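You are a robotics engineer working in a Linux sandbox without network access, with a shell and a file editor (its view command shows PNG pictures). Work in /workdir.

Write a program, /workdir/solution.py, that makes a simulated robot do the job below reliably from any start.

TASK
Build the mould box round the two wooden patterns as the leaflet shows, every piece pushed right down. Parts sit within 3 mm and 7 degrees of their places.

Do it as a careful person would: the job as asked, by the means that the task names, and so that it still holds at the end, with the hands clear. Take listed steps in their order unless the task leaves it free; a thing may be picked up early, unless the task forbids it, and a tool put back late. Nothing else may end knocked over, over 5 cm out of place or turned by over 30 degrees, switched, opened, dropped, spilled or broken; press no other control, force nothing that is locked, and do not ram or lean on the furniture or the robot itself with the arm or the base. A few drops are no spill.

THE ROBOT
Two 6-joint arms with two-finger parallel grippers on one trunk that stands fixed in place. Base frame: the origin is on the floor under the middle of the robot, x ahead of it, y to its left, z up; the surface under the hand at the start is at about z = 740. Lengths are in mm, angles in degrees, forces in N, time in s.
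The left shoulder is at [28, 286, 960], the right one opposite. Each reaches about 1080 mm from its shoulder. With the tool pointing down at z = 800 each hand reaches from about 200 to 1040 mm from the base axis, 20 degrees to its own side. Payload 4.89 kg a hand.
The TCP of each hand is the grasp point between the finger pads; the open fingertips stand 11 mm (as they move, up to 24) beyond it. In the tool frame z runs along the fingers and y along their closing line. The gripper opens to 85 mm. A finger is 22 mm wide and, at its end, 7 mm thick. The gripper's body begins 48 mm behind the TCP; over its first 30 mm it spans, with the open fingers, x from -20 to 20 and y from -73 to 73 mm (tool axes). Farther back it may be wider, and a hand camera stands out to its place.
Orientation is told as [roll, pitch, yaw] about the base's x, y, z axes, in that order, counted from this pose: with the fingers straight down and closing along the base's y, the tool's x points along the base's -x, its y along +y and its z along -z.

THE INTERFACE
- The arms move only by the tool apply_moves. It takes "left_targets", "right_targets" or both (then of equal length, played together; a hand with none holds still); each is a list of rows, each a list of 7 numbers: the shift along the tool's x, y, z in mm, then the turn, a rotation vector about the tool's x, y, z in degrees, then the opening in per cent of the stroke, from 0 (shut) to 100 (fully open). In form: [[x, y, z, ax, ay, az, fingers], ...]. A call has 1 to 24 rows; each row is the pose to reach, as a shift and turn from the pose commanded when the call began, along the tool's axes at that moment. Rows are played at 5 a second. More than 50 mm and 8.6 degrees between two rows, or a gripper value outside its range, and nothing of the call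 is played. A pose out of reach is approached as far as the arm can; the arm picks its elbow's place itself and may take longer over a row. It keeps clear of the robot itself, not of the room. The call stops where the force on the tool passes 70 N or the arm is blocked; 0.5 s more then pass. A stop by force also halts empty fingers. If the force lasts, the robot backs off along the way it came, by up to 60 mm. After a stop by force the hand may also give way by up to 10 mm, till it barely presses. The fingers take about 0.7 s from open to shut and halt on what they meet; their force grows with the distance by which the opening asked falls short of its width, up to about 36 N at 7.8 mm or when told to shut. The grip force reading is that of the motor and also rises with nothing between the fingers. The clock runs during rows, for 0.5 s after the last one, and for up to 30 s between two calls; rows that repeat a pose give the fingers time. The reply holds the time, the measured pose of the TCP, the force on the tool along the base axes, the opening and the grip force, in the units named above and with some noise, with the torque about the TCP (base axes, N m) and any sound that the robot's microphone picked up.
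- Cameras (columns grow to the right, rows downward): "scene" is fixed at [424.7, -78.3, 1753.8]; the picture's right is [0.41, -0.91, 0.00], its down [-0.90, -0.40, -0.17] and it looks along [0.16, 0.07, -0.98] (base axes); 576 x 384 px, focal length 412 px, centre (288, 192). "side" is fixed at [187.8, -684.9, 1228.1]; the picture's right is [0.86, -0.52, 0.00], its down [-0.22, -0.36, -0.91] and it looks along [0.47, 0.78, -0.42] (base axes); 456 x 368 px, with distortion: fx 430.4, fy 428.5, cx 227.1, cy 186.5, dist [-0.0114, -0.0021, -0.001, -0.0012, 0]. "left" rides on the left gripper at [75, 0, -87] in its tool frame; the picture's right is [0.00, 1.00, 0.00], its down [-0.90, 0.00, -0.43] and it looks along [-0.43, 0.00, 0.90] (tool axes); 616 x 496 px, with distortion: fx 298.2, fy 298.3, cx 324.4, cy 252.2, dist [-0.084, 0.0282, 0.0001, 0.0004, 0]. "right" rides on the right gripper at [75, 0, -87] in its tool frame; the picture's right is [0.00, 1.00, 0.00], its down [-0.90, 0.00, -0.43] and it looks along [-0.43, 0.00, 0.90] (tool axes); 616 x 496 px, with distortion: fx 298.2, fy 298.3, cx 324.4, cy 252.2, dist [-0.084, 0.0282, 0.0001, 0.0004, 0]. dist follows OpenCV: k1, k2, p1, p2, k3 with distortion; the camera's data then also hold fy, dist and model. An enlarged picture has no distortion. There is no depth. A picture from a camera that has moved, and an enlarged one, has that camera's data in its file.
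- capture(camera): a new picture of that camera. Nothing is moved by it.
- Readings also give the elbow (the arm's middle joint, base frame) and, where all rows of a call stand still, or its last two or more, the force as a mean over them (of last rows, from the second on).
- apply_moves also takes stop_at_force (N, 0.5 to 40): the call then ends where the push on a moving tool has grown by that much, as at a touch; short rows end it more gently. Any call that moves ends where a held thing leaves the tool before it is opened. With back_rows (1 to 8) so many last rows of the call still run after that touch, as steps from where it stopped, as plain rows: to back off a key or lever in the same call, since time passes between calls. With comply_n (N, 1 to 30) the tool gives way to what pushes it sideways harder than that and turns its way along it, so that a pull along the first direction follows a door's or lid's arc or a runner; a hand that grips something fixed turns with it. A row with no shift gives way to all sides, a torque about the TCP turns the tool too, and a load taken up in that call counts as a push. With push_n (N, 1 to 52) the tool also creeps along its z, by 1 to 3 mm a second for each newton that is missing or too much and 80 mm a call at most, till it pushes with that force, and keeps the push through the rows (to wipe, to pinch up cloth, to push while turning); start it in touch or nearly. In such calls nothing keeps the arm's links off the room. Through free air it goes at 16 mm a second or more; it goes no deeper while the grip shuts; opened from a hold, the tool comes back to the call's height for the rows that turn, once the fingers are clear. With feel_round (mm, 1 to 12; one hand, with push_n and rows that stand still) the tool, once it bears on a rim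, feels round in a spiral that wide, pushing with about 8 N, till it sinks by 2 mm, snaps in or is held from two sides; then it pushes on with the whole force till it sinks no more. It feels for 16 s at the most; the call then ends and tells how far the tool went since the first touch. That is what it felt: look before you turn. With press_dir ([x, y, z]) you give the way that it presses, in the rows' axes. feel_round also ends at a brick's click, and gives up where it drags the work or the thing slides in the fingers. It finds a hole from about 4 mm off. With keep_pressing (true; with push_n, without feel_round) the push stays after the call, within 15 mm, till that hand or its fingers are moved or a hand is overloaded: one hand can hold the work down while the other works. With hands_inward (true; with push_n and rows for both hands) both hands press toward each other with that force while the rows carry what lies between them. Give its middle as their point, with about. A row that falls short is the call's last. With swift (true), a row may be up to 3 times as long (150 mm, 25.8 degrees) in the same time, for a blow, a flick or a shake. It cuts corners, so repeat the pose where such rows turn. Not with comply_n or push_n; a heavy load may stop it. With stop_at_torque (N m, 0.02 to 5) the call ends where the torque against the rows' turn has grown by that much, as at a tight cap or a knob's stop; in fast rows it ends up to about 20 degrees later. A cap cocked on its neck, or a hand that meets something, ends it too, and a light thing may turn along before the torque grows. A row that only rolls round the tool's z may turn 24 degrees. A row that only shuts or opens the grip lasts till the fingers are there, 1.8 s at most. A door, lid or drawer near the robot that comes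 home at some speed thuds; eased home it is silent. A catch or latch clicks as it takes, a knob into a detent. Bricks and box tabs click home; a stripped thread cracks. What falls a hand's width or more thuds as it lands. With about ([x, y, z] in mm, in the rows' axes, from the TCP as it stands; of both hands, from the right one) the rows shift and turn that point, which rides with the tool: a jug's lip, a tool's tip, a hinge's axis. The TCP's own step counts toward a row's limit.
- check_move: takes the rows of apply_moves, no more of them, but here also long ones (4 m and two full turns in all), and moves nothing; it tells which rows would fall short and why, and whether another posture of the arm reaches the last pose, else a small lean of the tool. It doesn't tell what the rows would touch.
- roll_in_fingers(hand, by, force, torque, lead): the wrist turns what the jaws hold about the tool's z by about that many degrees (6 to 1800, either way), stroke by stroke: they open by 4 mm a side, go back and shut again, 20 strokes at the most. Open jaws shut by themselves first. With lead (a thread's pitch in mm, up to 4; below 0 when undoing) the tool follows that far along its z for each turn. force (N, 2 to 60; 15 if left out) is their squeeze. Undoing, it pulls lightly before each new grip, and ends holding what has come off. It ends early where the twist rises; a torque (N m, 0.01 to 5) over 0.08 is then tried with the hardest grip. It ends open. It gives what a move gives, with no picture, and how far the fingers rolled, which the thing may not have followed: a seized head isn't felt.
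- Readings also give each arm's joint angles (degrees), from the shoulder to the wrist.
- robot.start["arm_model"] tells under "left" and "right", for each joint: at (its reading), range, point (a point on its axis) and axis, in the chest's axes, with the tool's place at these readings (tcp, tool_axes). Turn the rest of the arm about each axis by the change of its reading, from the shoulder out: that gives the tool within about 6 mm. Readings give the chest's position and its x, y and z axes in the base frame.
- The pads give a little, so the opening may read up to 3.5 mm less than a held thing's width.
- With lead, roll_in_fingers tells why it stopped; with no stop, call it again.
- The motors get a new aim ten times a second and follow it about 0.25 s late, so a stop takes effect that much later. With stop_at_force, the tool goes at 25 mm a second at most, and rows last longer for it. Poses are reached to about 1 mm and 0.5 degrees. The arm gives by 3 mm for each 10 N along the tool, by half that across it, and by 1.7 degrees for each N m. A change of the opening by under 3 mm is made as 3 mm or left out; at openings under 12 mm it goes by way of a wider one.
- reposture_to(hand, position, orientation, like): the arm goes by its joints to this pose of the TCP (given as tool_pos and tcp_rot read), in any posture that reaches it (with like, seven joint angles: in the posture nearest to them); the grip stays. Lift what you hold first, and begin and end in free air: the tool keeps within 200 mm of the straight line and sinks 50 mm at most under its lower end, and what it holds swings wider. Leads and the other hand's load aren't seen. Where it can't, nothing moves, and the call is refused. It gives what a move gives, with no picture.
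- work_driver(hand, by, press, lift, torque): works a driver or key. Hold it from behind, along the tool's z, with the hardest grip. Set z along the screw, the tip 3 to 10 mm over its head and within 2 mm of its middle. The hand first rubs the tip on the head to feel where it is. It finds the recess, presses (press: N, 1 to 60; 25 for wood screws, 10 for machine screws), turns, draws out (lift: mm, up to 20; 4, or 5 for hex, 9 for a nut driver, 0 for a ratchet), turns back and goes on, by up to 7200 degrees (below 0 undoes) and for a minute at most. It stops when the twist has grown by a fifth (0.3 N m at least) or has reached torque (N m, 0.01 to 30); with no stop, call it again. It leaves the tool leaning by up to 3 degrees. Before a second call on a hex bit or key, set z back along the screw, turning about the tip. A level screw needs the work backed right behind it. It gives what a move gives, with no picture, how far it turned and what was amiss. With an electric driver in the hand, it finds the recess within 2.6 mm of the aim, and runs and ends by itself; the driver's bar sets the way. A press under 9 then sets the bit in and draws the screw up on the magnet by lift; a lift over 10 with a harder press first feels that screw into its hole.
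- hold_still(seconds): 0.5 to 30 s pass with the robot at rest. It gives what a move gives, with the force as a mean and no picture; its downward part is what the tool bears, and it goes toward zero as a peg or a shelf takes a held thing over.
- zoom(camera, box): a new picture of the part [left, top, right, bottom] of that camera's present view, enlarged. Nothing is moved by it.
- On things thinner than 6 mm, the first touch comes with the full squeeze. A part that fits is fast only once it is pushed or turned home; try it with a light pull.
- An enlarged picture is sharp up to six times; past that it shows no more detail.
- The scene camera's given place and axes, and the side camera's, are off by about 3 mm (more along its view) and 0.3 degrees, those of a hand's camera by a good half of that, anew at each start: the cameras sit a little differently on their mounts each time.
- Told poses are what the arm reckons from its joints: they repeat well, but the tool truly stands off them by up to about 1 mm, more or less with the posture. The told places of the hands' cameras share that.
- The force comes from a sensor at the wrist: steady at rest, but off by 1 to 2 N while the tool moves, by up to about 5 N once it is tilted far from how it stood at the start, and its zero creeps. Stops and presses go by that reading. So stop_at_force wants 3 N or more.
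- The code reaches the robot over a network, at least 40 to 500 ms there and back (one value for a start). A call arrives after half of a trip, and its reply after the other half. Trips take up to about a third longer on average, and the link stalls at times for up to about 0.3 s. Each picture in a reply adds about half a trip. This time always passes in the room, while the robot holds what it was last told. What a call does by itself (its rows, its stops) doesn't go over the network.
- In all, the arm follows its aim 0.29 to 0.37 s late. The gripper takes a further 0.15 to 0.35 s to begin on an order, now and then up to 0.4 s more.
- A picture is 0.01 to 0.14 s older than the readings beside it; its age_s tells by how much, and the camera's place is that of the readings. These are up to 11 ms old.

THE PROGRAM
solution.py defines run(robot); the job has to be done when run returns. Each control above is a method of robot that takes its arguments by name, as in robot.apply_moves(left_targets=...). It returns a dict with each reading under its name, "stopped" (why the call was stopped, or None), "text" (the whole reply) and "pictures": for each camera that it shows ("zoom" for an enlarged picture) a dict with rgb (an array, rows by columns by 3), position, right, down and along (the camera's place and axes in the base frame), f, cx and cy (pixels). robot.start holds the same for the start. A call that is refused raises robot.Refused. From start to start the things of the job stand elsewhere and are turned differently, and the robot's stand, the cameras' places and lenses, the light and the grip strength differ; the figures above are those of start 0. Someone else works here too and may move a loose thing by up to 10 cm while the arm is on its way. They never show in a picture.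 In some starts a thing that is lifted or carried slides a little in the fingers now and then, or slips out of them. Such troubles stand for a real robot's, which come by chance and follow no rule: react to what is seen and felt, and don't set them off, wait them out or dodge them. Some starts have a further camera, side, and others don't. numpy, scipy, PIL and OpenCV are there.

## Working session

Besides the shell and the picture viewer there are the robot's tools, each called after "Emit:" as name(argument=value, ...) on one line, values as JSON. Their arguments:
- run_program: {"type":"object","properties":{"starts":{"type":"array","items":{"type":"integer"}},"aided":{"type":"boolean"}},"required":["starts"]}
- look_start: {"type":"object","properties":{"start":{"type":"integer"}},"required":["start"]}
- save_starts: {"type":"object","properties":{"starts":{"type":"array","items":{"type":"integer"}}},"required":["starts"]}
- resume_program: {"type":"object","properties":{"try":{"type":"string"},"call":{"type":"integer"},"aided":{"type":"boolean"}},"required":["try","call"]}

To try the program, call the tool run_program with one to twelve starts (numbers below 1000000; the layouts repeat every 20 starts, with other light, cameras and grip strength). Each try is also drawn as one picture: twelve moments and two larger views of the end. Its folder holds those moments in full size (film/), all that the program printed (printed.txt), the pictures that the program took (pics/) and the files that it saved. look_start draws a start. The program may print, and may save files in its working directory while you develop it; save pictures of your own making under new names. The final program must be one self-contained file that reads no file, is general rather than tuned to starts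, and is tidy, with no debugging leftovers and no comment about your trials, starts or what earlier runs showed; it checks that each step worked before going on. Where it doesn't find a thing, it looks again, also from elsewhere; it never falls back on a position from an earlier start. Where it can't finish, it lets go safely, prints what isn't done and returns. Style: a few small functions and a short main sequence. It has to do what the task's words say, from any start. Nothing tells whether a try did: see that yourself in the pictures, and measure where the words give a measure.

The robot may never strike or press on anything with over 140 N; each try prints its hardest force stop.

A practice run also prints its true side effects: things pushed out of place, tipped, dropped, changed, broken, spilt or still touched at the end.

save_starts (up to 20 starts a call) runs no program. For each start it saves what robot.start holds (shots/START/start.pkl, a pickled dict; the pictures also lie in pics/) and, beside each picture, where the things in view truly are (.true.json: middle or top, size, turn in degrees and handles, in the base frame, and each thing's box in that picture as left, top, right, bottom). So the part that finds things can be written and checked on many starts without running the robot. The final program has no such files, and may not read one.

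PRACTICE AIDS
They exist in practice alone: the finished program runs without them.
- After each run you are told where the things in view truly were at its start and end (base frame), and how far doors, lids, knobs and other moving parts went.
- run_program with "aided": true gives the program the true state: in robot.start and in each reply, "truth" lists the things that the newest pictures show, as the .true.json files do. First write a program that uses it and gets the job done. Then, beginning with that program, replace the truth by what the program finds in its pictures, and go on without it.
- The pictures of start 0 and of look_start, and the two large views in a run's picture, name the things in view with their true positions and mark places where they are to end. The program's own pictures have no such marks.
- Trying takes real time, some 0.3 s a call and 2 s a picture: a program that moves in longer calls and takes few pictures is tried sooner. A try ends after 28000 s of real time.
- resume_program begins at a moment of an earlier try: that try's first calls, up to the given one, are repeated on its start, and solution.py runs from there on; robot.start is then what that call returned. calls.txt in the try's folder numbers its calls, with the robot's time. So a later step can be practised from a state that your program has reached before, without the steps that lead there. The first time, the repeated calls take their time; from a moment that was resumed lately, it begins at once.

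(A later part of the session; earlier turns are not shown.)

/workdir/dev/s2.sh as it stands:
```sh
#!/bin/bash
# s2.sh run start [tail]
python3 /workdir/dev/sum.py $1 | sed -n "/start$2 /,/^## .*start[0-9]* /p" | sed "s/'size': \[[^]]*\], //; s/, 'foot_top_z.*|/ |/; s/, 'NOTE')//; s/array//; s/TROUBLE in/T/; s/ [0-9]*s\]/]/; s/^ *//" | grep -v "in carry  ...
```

Emit:
run_program(starts=[115,118,119,121,122,124,125,126,127,128], aided=true)

```text
start 115: the program crashed; ended at 938 s after 594 calls; force stops 0; side effects: none; picture: runs/026_start115/film.png
truly, at the start (base frame, mm): mould box base middle [608.0, -16.0, 758.0], turned -61.0 degrees; bottle pattern middle [484.0, 162.0, 770.0], turned 23.0 degrees; skittle pattern middle [402.0, 244.0, 770.0], turned -157.0 degrees; long wall middle [569.0, 258.0, 785.0], turned -103.0 degrees; long wall middle [615.0, 247.0, 785.0], turned -103.0 degrees; cross wall middle [634.0, -191.0, 781.0], turned -2.0 degrees; cross wall middle [632.0, -237.0, 781.0], turned -2.0 degrees; cross wall middle [631.0, -283.0, 781.0], turned -2.0 degrees; hold-down bar middle [471.0, 310.0, 751.0], turned -88.0 degrees; corner lock middle [378.0, -171.0, 751.0], turned 149.0 degrees; corner lock middle [516.0, -258.0, 751.0], turned -123.0 degrees; corner lock middle [516.0, -204.0, 751.0], turned -71.0 degrees; corner lock middle [644.0, -375.0, 751.0], turned 138.0 degrees; long wall rack middle [592.0, 253.0, 751.0], turned -103.0 degrees; cross wall rack middle [632.0, -237.0, 751.0], turned -92.0 degrees; leaflet middle [880.0, 12.0, 873.0], turned -84.0 degrees
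truly, at the end (base frame, mm): mould box base middle [608.0, -16.0, 758.0], turned -61.0 degrees; bottle pattern middle [594.0, 10.0, 796.0], turned 1.0 degrees; skittle pattern middle [622.0, -43.0, 796.0], turned 163.0 degrees; long wall middle [637.0, 0.0, 797.0], turned -62.0 degrees; long wall middle [580.0, -32.0, 797.0], turned 118.0 degrees; cross wall middle [608.0, -16.0, 801.0], turned 28.0 degrees; cross wall middle [616.0, -163.0, 768.0], turned 1.0 degrees; cross wall middle [580.0, 37.0, 801.0], turned 28.0 degrees; hold-down bar middle [471.0, 310.0, 751.0], turned -88.0 degrees; corner lock middle [378.0, -171.0, 751.0], turned 149.0 degrees; corner lock middle [516.0, -258.0, 751.0], turned -123.0 degrees; corner lock middle [516.0, -204.0, 751.0], turned -71.0 degrees; corner lock middle [644.0, -375.0, 751.0], turned 138.0 degrees
Stopped, as harness done. Not built in: cross wall, bar, lock, lock, lock, lock
SystemError: practice harness

start 118: the program crashed; ended at 1510 s after 933 calls; force stops 0; side effects: none; picture: runs/026_start118/film.png
truly, at the start (base frame, mm): mould box base middle [516.0, -11.0, 758.0], turned 179.0 degrees; bottle pattern middle [346.0, 112.0, 770.0], turned 98.0 degrees; skittle pattern middle [323.0, 202.0, 770.0], turned 113.0 degrees; long wall middle [560.0, 205.0, 785.0], turned -91.0 degrees; long wall middle [608.0, 204.0, 785.0], turned -91.0 degrees; cross wall middle [536.0, -272.0, 781.0], turned 25.0 degrees; cross wall middle [556.0, -314.0, 781.0], turned 25.0 degrees; cross wall middle [576.0, -355.0, 781.0], turned 25.0 degrees; hold-down bar middle [302.0, -46.0, 751.0], turned -98.0 degrees; corner lock middle [453.0, -281.0, 751.0], turned -75.0 degrees; corner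 lock middle [363.0, -11.0, 751.0], turned 95.0 degrees; corner lock middle [426.0, -384.0, 751.0], turned 39.0 degrees; corner lock middle [493.0, -156.0, 751.0], turned 171.0 degrees; long wall rack middle [584.0, 204.0, 751.0], turned -91.0 degrees; cross wall rack middle [556.0, -314.0, 751.0], turned -65.0 degrees; leaflet middle [793.0, -36.0, 873.0], turned -90.0 degrees
truly, at the end (base frame, mm): mould box base middle [516.0, -11.0, 758.0], turned 179.0 degrees; bottle pattern middle [485.0, -10.0, 796.0], turned 106.0 degrees; skittle pattern middle [545.0, -11.0, 796.0], turned -106.0 degrees; long wall middle [517.0, 22.0, 797.0], turned -2.0 degrees; long wall middle [515.0, -44.0, 797.0], turned -2.0 degrees; cross wall middle [456.0, -9.0, 801.0], turned 88.0 degrees; cross wall middle [576.0, -13.0, 801.0], turned -92.0 degrees; cross wall middle [516.0, -11.0, 801.0], turned 88.0 degrees; hold-down bar middle [302.0, -46.0, 751.0], turned -98.0 degrees; corner lock middle [453.0, -281.0, 751.0], turned -75.0 degrees; corner lock middle [363.0, -11.0, 751.0], turned 95.0 degrees; corner lock middle [426.0, -384.0, 751.0], turned 39.0 degrees; corner lock middle [503.0, -159.0, 751.0], turned 154.0 degrees; cross wall rack middle [556.0, -314.0, 751.0], turned -65.0 degrees
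Stopped, as harness done. Not built in: bar, lock, lock, lock, lock
SystemError: practice harness

start 119: the program crashed; ended at 1465 s after 865 calls; force stops 0; side effects: none; picture: runs/026_start119/film.png
truly, at the start (base frame, mm): mould box base middle [720.0, 21.0, 758.0], turned 179.0 degrees; bottle pattern middle [572.0, 244.0, 770.0], turned 22.0 degrees; skittle pattern middle [575.0, 382.0, 770.0], turned -11.0 degrees; long wall middle [745.0, 321.0, 785.0], turned -82.0 degrees; long wall middle [793.0, 328.0, 785.0], turned -82.0 degrees; cross wall middle [742.0, -145.0, 781.0], turned -3.0 degrees; cross wall middle [740.0, -191.0, 781.0], turned -3.0 degrees; cross wall middle [737.0, -237.0, 781.0], turned -3.0 degrees; hold-down bar middle [719.0, 192.0, 751.0], turned 160.0 degrees; corner lock middle [757.0, -315.0, 751.0], turned -133.0 degrees; corner lock middle [609.0, -153.0, 751.0], turned -63.0 degrees; corner lock middle [558.0, -126.0, 751.0], turned 118.0 degrees; corner lock middle [538.0, 16.0, 751.0], turned -104.0 degrees; cross wall rack middle [740.0, -191.0, 751.0], turned -93.0 degrees; long wall rack middle [769.0, 325.0, 751.0], turned -82.0 degrees
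truly, at the end (base frame, mm): mould box base middle [720.0, 21.0, 758.0], turned 179.0 degrees; bottle pattern middle [691.0, 22.0, 796.0], turned 22.0 degrees; skittle pattern middle [750.0, 21.0, 796.0], turned 135.0 degrees; long wall middle [721.0, 54.0, 797.0], turned 179.0 degrees; long wall middle [720.0, -12.0, 797.0], turned 179.0 degrees; cross wall middle [660.0, 22.0, 801.0], turned 89.0 degrees; cross wall middle [721.0, 21.0, 801.0], turned 89.0 degrees; cross wall middle [500.0, -352.0, 743.0], turned 54.0 degrees; hold-down bar middle [726.0, 200.0, 751.0], turned 152.0 degrees; corner lock middle [757.0, -318.0, 751.0], turned -132.0 degrees; corner lock middle [608.0, -154.0, 751.0], turned -62.0 degrees; corner lock middle [558.0, -126.0, 751.0], turned 118.0 degrees; corner lock middle [538.0, 16.0, 751.0], turned -104.0 degrees
Stopped, as harness done. Not built in: cross wall, bar, lock, lock, lock, lock
SystemError: practice harness

start 121: the program crashed; ended at 1443 s after 893 calls; force stops 0; side effects: none; picture: runs/026_start121/film.png
truly, at the start (base frame, mm): mould box base middle [543.0, 18.0, 758.0], turned 5.0 degrees; bottle pattern middle [316.0, 109.0, 770.0], turned -19.0 degrees; skittle pattern middle [376.0, 231.0, 770.0], turned -117.0 degrees; long wall middle [498.0, 258.0, 785.0], turned -105.0 degrees; long wall middle [544.0, 245.0, 785.0], turned -105.0 degrees; cross wall middle [455.0, -131.0, 781.0], turned -28.0 degrees; cross wall middle [433.0, -171.0, 781.0], turned -28.0 degrees; cross wall middle [412.0, -212.0, 781.0], turned -28.0 degrees; hold-down bar middle [317.0, -48.0, 751.0], turned -180.0 degrees; corner lock middle [565.0, -330.0, 751.0], turned 146.0 degrees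; corner lock middle [452.0, -307.0, 751.0], turned -132.0 degrees; corner lock middle [563.0, -129.0, 751.0], turned -102.0 degrees; corner lock middle [358.0, -350.0, 751.0], turned -119.0 degrees; long wall rack middle [521.0, 252.0, 751.0], turned -105.0 degrees; leaflet middle [808.0, 28.0, 873.0], turned -84.0 degrees; cross wall rack middle [433.0, -171.0, 751.0], turned -118.0 degrees
truly, at the end (base frame, mm): mould box base middle [543.0, 18.0, 758.0], turned 5.0 degrees; bottle pattern middle [573.0, 20.0, 796.0], turned -19.0 degrees; skittle pattern middle [513.0, 15.0, 796.0], turned -110.0 degrees; long wall middle [546.0, -15.0, 797.0], turned 5.0 degrees; long wall middle [540.0, 50.0, 797.0], turned 5.0 degrees; cross wall middle [602.0, 23.0, 801.0], turned -85.0 degrees; cross wall middle [483.0, 13.0, 801.0], turned 95.0 degrees; cross wall middle [543.0, 18.0, 801.0], turned 95.0 degrees; hold-down bar middle [543.0, 18.0, 837.0], turned 5.0 degrees; corner lock middle [565.0, -330.0, 751.0], turned 146.0 degrees; corner lock middle [452.0, -307.0, 751.0], turned -132.0 degrees; corner lock middle [563.0, -129.0, 751.0], turned -102.0 degrees; corner lock middle [358.0, -350.0, 751.0], turned -119.0 degrees
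Stopped, as harness done. Not built in: lock, lock, lock, lock
SystemError: practice harness

start 122: the program crashed; ended at 3049 s after 1614 calls; force stops 0; side effects: none; picture: runs/026_start122/film.png
truly, at the start (base frame, mm): mould box base middle [485.0, 66.0, 758.0], turned 87.0 degrees; bottle pattern middle [272.0, 252.0, 770.0], turned -49.0 degrees; skittle pattern middle [293.0, 374.0, 770.0], turned -78.0 degrees; long wall middle [416.0, 341.0, 785.0], turned -70.0 degrees; long wall middle [461.0, 358.0, 785.0], turned -70.0 degrees; cross wall middle [412.0, -169.0, 781.0], turned -1.0 degrees; cross wall middle [411.0, -215.0, 781.0], turned -1.0 degrees; cross wall middle [411.0, -261.0, 781.0], turned -1.0 degrees; hold-down bar middle [462.0, -91.0, 751.0], turned -179.0 degrees; corner lock middle [492.0, -144.0, 751.0], turned 3.0 degrees; corner lock middle [281.0, 33.0, 751.0], turned 62.0 degrees; corner lock middle [267.0, -117.0, 751.0], turned -85.0 degrees; corner lock middle [606.0, -163.0, 751.0], turned 165.0 degrees; cross wall rack middle [411.0, -215.0, 751.0], turned -91.0 degrees; folding rule middle [818.0, -393.0, 757.0], turned -81.0 degrees; leaflet middle [738.0, 110.0, 873.0], turned -85.0 degrees
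truly, at the end (base frame, mm): mould box base middle [485.0, 66.0, 758.0], turned 86.0 degrees; bottle pattern middle [486.0, 96.0, 796.0], turned -51.0 degrees; skittle pattern middle [483.0, 36.0, 796.0], turned 111.0 degrees; long wall middle [452.0, 68.0, 797.0], turned -94.0 degrees; long wall middle [517.0, 64.0, 797.0], turned -94.0 degrees; cross wall middle [501.0, -81.0, 757.0], turned -6.0 degrees; cross wall middle [484.0, 66.0, 801.0], turned -3.0 degrees; cross wall middle [437.0, -98.0, 755.0], turned -12.0 degrees; hold-down bar middle [489.0, -52.0, 751.0], turned 176.0 degrees; corner lock middle [498.0, -166.0, 751.0], turned 10.0 degrees; corner lock middle [257.0, 31.0, 751.0], turned 95.0 degrees; corner lock middle [267.0, -117.0, 751.0], turned -85.0 degrees; corner lock middle [606.0, -163.0, 751.0], turned 165.0 degrees; long wall rack middle [440.0, 350.0, 751.0], turned -69.0 degrees
Stopped, as harness: not found. Not built in: cross wall, cross wall, bar, lock, lock, lock, lock
SystemError: practice harness

start 124: the program crashed; ended at 1415 s after 864 calls; force stops 0; side effects: none; picture: runs/026_start124/film.png
truly, at the start (base frame, mm): mould box base middle [482.0, 98.0, 758.0], turned 13.0 degrees; bottle pattern middle [265.0, 333.0, 770.0], turned -81.0 degrees; skittle pattern middle [346.0, 369.0, 770.0], turned -118.0 degrees; long wall middle [523.0, 318.0, 785.0], turned -77.0 degrees; long wall middle [570.0, 329.0, 785.0], turned -77.0 degrees; cross wall middle [530.0, -134.0, 781.0], turned 3.0 degrees; cross wall middle [532.0, -180.0, 781.0], turned 3.0 degrees; cross wall middle [534.0, -226.0, 781.0], turned 3.0 degrees; hold-down bar middle [357.0, -116.0, 751.0], turned 110.0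 degrees; corner lock middle [491.0, -51.0, 751.0], turned -108.0 degrees; corner lock middle [278.0, 110.0, 751.0], turned 120.0 degrees; corner lock middle [451.0, -283.0, 751.0], turned 8.0 degrees; corner lock middle [444.0, -64.0, 751.0], turned 168.0 degrees; long wall rack middle [546.0, 324.0, 751.0], turned -77.0 degrees; cross wall rack middle [532.0, -180.0, 751.0], turned -87.0 degrees; leaflet middle [808.0, 32.0, 873.0], turned -83.0 degrees
truly, at the end (base frame, mm): mould box base middle [482.0, 98.0, 758.0], turned 13.0 degrees; bottle pattern middle [511.0, 104.0, 796.0], turned -74.0 degrees; skittle pattern middle [453.0, 91.0, 796.0], turned -120.0 degrees; long wall middle [474.0, 130.0, 797.0], turned 13.0 degrees; long wall middle [489.0, 66.0, 797.0], turned 13.0 degrees; cross wall middle [482.0, 98.0, 801.0], turned 103.0 degrees; cross wall middle [541.0, 112.0, 801.0], turned 103.0 degrees; cross wall middle [423.0, 84.0, 801.0], turned -77.0 degrees; hold-down bar middle [482.0, 98.0, 837.0], turned -167.0 degrees; corner lock middle [532.0, -16.0, 751.0], turned 0.0 degrees; corner lock middle [539.0, 78.0, 842.0], turned 100.0 degrees; corner lock middle [451.0, -283.0, 751.0], turned 8.0 degrees; corner lock middle [483.0, -157.0, 751.0], turned 147.0 degrees; long wall rack middle [546.0, 324.0, 751.0], turned -77.0 degrees
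Stopped, as the lock could not be put in. Not built in: lock, lock, lock, lock
SystemError: practice harness

start 125: the program crashed; ended at 1085 s after 640 calls; force stops 0; side effects: none; picture: runs/026_start125/film.png
truly, at the start (base frame, mm): mould box base middle [605.0, -9.0, 758.0], turned -5.0 degrees; bottle pattern middle [415.0, 150.0, 770.0], turned 86.0 degrees; skittle pattern middle [454.0, 279.0, 770.0], turned -103.0 degrees; long wall middle [545.0, 229.0, 785.0], turned -102.0 degrees; long wall middle [592.0, 219.0, 785.0], turned -102.0 degrees; cross wall middle [492.0, -168.0, 781.0], turned 1.0 degrees; cross wall middle [493.0, -214.0, 781.0], turned 1.0 degrees; cross wall middle [494.0, -260.0, 781.0], turned 1.0 degrees; hold-down bar middle [390.0, 37.0, 751.0], turned 176.0 degrees; corner lock middle [477.0, 185.0, 751.0], turned -23.0 degrees; corner lock middle [489.0, -375.0, 751.0], turned 108.0 degrees; corner lock middle [445.0, -70.0, 751.0], turned 38.0 degrees; corner lock middle [629.0, -333.0, 751.0], turned 169.0 degrees; cross wall rack middle [493.0, -214.0, 751.0], turned -89.0 degrees; long wall rack middle [568.0, 224.0, 751.0], turned -102.0 degrees; folding rule middle [956.0, -442.0, 757.0], turned -79.0 degrees
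truly, at the end (base frame, mm): mould box base middle [605.0, -9.0, 758.0], turned -5.0 degrees; bottle pattern middle [575.0, -6.0, 796.0], turned 11.0 degrees; skittle pattern middle [635.0, -12.0, 796.0], turned 21.0 degrees; long wall middle [602.0, -41.0, 797.0], turned -5.0 degrees; long wall middle [608.0, 24.0, 797.0], turned 175.0 degrees; cross wall middle [605.0, -9.0, 801.0], turned 84.0 degrees; cross wall middle [545.0, -3.0, 801.0], turned 85.0 degrees; cross wall middle [489.0, -260.0, 781.0], turned 1.0 degrees; hold-down bar middle [390.0, 37.0, 751.0], turned 176.0 degrees; corner lock middle [477.0, 185.0, 751.0], turned -23.0 degrees; corner lock middle [489.0, -375.0, 751.0], turned 108.0 degrees; corner lock middle [445.0, -70.0, 751.0], turned 38.0 degrees; corner lock middle [629.0, -333.0, 751.0], turned 169.0 degrees
Stopped, as harness done. Not built in: cross wall, bar, lock, lock, lock, lock
SystemError: practice harness

start 126: the program crashed; ended at 1425 s after 847 calls; force stops 0; side effects: none; picture: runs/026_start126/film.png
truly, at the start (base frame, mm): mould box base middle [646.0, 7.0, 758.0], turned -104.0 degrees; bottle pattern middle [549.0, 274.0, 770.0], turned -2.0 degrees; skittle pattern middle [570.0, 353.0, 770.0], turned 55.0 degrees; long wall middle [673.0, 318.0, 785.0], turned -112.0 degrees; long wall middle [717.0, 300.0, 785.0], turned -112.0 degrees; cross wall middle [631.0, -186.0, 781.0], turned -18.0 degrees; cross wall middle [617.0, -230.0, 781.0], turned -18.0 degrees; cross wall middle [603.0, -274.0, 781.0], turned -18.0 degrees; hold-down bar middle [478.0, 58.0, 751.0], turned -70.0 degrees; corner lock middle [490.0, -306.0, 751.0], turned -105.0 degrees; corner lock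 middle [789.0, -241.0, 751.0], turned 89.0 degrees; corner lock middle [438.0, -107.0, 751.0], turned -85.0 degrees; corner lock middle [859.0, -191.0, 751.0], turned -17.0 degrees; cross wall rack middle [617.0, -230.0, 751.0], turned -108.0 degrees; long wall rack middle [695.0, 309.0, 751.0], turned -112.0 degrees
truly, at the end (base frame, mm): mould box base middle [646.0, 7.0, 758.0], turned -104.0 degrees; bottle pattern middle [654.0, 36.0, 796.0], turned 6.0 degrees; skittle pattern middle [639.0, -22.0, 796.0], turned 64.0 degrees; long wall middle [614.0, 15.0, 797.0], turned -104.0 degrees; long wall middle [678.0, -1.0, 797.0], turned -104.0 degrees; cross wall middle [646.0, 7.0, 801.0], turned -15.0 degrees; cross wall middle [661.0, 65.0, 801.0], turned -14.0 degrees; cross wall middle [632.0, -52.0, 801.0], turned -14.0 degrees; hold-down bar middle [646.0, 7.0, 837.0], turned 75.0 degrees; corner lock middle [599.0, -43.0, 835.0], turned -104.0 degrees; corner lock middle [663.0, -59.0, 835.0], turned -105.0 degrees; corner lock middle [692.0, 57.0, 835.0], turned -104.0 degrees; corner lock middle [629.0, 74.0, 835.0], turned -14.0 degrees
SystemError: practice harness

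start 127: the program crashed; ended at 1259 s after 626 calls; force stops 0; side effects: none; picture: runs/026_start127/film.png
truly, at the start (base frame, mm): mould box base middle [568.0, -99.0, 758.0], turned -96.0 degrees; bottle pattern middle [513.0, 84.0, 770.0], turned -53.0 degrees; skittle pattern middle [419.0, 78.0, 770.0], turned 50.0 degrees; long wall middle [639.0, 146.0, 785.0], turned -85.0 degrees; long wall middle [686.0, 151.0, 785.0], turned -85.0 degrees; cross wall middle [508.0, -292.0, 781.0], turned -22.0 degrees; cross wall middle [491.0, -335.0, 781.0], turned -22.0 degrees; cross wall middle [475.0, -378.0, 781.0], turned -22.0 degrees; hold-down bar middle [701.0, -236.0, 751.0], turned -120.0 degrees; corner lock middle [443.0, -83.0, 751.0], turned 82.0 degrees; corner lock middle [423.0, -3.0, 751.0], turned -112.0 degrees; corner lock middle [370.0, -371.0, 751.0], turned 176.0 degrees; corner lock middle [577.0, -355.0, 751.0], turned -103.0 degrees; long wall rack middle [663.0, 149.0, 751.0], turned -85.0 degrees; cross wall rack middle [491.0, -335.0, 751.0], turned -112.0 degrees; leaflet middle [897.0, -57.0, 873.0], turned -90.0 degrees
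truly, at the end (base frame, mm): mould box base middle [568.0, -99.0, 758.0], turned -96.0 degrees; bottle pattern middle [571.0, -70.0, 796.0], turned -54.0 degrees; skittle pattern middle [724.0, 86.0, 754.0], turned -46.0 degrees; long wall middle [639.0, 146.0, 785.0], turned -85.0 degrees; long wall middle [686.0, 151.0, 785.0], turned -85.0 degrees; cross wall middle [508.0, -292.0, 781.0], turned -22.0 degrees; cross wall middle [491.0, -335.0, 781.0], turned -22.0 degrees; cross wall middle [475.0, -378.0, 781.0], turned -22.0 degrees; hold-down bar middle [701.0, -236.0, 751.0], turned -120.0 degrees; corner lock middle [443.0, -83.0, 751.0], turned 82.0 degrees; corner lock middle [423.0, -3.0, 751.0], turned -112.0 degrees; corner lock middle [370.0, -371.0, 751.0], turned 176.0 degrees; corner lock middle [577.0, -355.0, 751.0], turned -103.0 degrees; cross wall rack middle [491.0, -335.0, 751.0], turned -112.0 degrees
Stopped, as the skittle could not be put in. Not built in: skittle, long wall, long wall, cross wall, cross wall, cross wall, bar, lock, lock, lock, lock
SystemError: practice harness

start 128: the program crashed; ended at 1293 s after 627 calls; force stops 0; side effects: none; picture: runs/026_start128/film.png
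truly, at the start (base frame, mm): mould box base middle [601.0, 57.0, 758.0], turned 50.0 degrees; bottle pattern middle [367.0, 232.0, 770.0], turned 31.0 degrees; skittle pattern middle [439.0, 213.0, 770.0], turned -1.0 degrees; long wall middle [595.0, 327.0, 785.0], turned -79.0 degrees; long wall middle [642.0, 336.0, 785.0], turned -79.0 degrees; cross wall middle [719.0, -141.0, 781.0], turned -1.0 degrees; cross wall middle [718.0, -187.0, 781.0], turned -1.0 degrees; cross wall middle [717.0, -233.0, 781.0], turned -1.0 degrees; hold-down bar middle [392.0, 9.0, 751.0], turned -120.0 degrees; corner lock middle [348.0, 160.0, 751.0], turned 20.0 degrees; corner lock middle [429.0, -294.0, 751.0], turned 179.0 degrees; corner lock middle [370.0, -101.0, 751.0], turned 178.0 degrees; corner lock middle [613.0, -125.0, 751.0], turned 34.0 degrees; long wall rack middle [619.0, 331.0, 751.0], turned -79.0 degrees; cross wall rack middle [718.0, -187.0, 751.0], turned -91.0 degrees; leaflet middle [876.0, 93.0, 873.0], turned -85.0 degrees
truly, at the end (base frame, mm): mould box base middle [601.0, 57.0, 758.0], turned 50.0 degrees; bottle pattern middle [621.0, 80.0, 796.0], turned 10.0 degrees; skittle pattern middle [582.0, 35.0, 796.0], turned -9.0 degrees; long wall middle [576.0, 79.0, 797.0], turned 50.0 degrees; long wall middle [627.0, 36.0, 797.0], turned 50.0 degrees; cross wall middle [446.0, -47.0, 743.0], turned 120.0 degrees; cross wall middle [713.0, -310.0, 785.0], turned -5.0 degrees; cross wall middle [710.0, -336.0, 781.0], turned -5.0 degrees; hold-down bar middle [392.0, 9.0, 751.0], turned -120.0 degrees; corner lock middle [348.0, 160.0, 751.0], turned 20.0 degrees; corner lock middle [429.0, -294.0, 751.0], turned 179.0 degrees; corner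 lock middle [370.0, -101.0, 751.0], turned 178.0 degrees; corner lock middle [613.0, -125.0, 751.0], turned 34.0 degrees; long wall rack middle [619.0, 331.0, 751.0], turned -79.0 degrees
Stopped, as the cross wall could not be put in. Not built in: cross wall, cross wall, cross wall, bar, lock, lock, lock, lock
SystemError: practice harness
```

```bash
cd /workdir && grep -c "NOTE dropped" runs/026_*/log.txt | tr '\n' ' '; for s in 124 127 128; do dev/s2.sh 026 $s | grep -v "took dbg\|FALLEN.*None\|^##" | tail -n 19 | sed 's/ | .*//' | cut -c1-110; echo; done
```

```text
runs/026_start115/log.txt:6 runs/026_start118/log.txt:6 runs/026_start119/log.txt:6 runs/026_start121/log.txt:6 runs/026_start122/log.txt:5 runs/026_start124/log.txt:3 runs/026_start125/log.txt:6 runs/026_start126/log.txt:6 runs/026_start127/log.txt:1 runs/026_start128/log.txt:2 [597] T carry the right hand was stopped on its way
[600] -- put_back NOTE
[618] FALLEN 119 (([569.8, -73.4, 750.8]), 'tilt', 1, 'sup 0.96'
[641] T carry the right hand was stopped on its way
[659] T carry the right hand was stopped on its way
[662] -- put_back NOTE
[681] FALLEN 127 (([570.2, -73.5, 749.6]), 'tilt', 2, 'sup 0.99'
[704] T carry the right hand was stopped on its way
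[717] T carry the lock is not in the fingers
[732] FALLEN 134 (([526.4, -4.4, 752.1]), 'tilt', 90, 'sup 0.90'
[747] -- hand_over NOTE
[771] T carry the left hand was stopped on its way
[789] T carry the left hand was stopped on its way
[792] -- put_back NOTE
[811] FALLEN 143 (([532.3, -18.1, 750.2]), 'tilt', 2, 'sup 0.88'
[834] T carry the right hand was stopped on its way
[854] T carry the right hand was stopped on its way
[854] T add the lock could not be put in
[857] -- put_back NOTE

[304] FALLEN 37 (([725.2, 86.6, 753.7]), 'tilt', 98, 'sup 0.91'
[310] -- draw_out NOTE
[317] T pick the skittle had to be drawn clear
[366] FALLEN 42 (([725.1, 86.7, 754.8]), 'tilt', 100, 'sup 0.91'
[373] -- draw_out NOTE
[380] T pick the skittle had to be drawn clear
[429] FALLEN 47 (([725.4, 86.5, 754.6]), 'tilt', 99, 'sup 0.90'
[434] -- draw_out NOTE
[441] T pick the skittle had to be drawn clear
[489] FALLEN 52 (([724.9, 86.3, 754.9]), 'tilt', 102, 'sup 0.91'
[494] -- draw_out NOTE
[501] T pick the skittle had to be drawn clear
[550] FALLEN 57 (([725.4, 86.1, 755.2]), 'tilt', 98, 'sup 0.91'
[555] -- draw_out NOTE
[562] T pick the skittle had to be drawn clear
[610] FALLEN 62 (([725.3, 86.4, 753.9]), 'tilt', 99, 'sup 0.89'
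[615] -- draw_out NOTE
[622] T pick the skittle had to be drawn clear
[622] T add the skittle could not be put in

[348] FALLEN 78 (([445.7, -45.6, 743.3]), 'tilt', 91, 'sup 0.82'
[359] FALLEN 80 (([ 717.7, -208.2, 785.6]), 'tilt', 45, 'sup 0.89'
[372] T take the cross wall is not in the fingers
[398] FALLEN 86 (([445.6, -45.8, 743.7]), 'tilt', 90, 'sup 0.79'
[409] FALLEN 88 (([ 717. , -225.9, 785.8]), 'tilt', 44, 'sup 0.86'
[422] T take the cross wall is not in the fingers
[448] FALLEN 95 (([445.7, -45.7, 743.6]), 'tilt', 90, 'sup 0.82'
[459] FALLEN 97 (([ 715.8, -243.3, 785.8]), 'tilt', 44, 'sup 0.89'
[473] T take the cross wall is not in the fingers
[499] FALLEN 103 (([445.8, -45.7, 743.7]), 'tilt', 90, 'sup 0.83'
[510] FALLEN 105 (([ 715.9, -259.5, 785.6]), 'tilt', 45, 'sup 0.87'
[523] T take the cross wall is not in the fingers
[549] FALLEN 112 (([445.6, -45.7, 744. ]), 'tilt', 90, 'sup 0.79'
[560] FALLEN 114 (([ 714.8, -275.2, 785.4]), 'tilt', 45, 'sup 0.87'
[573] T take the cross wall is not in the fingers
[599] FALLEN 121 (([445.5, -45.8, 744.1]), 'tilt', 90, 'sup 0.81'
[610] FALLEN 123 (([ 713.6, -292.1, 785.9]), 'tilt', 45, 'sup 0.86'
[623] T take the cross wall is not in the fingers
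[623] T add the cross wall could not be put in
```

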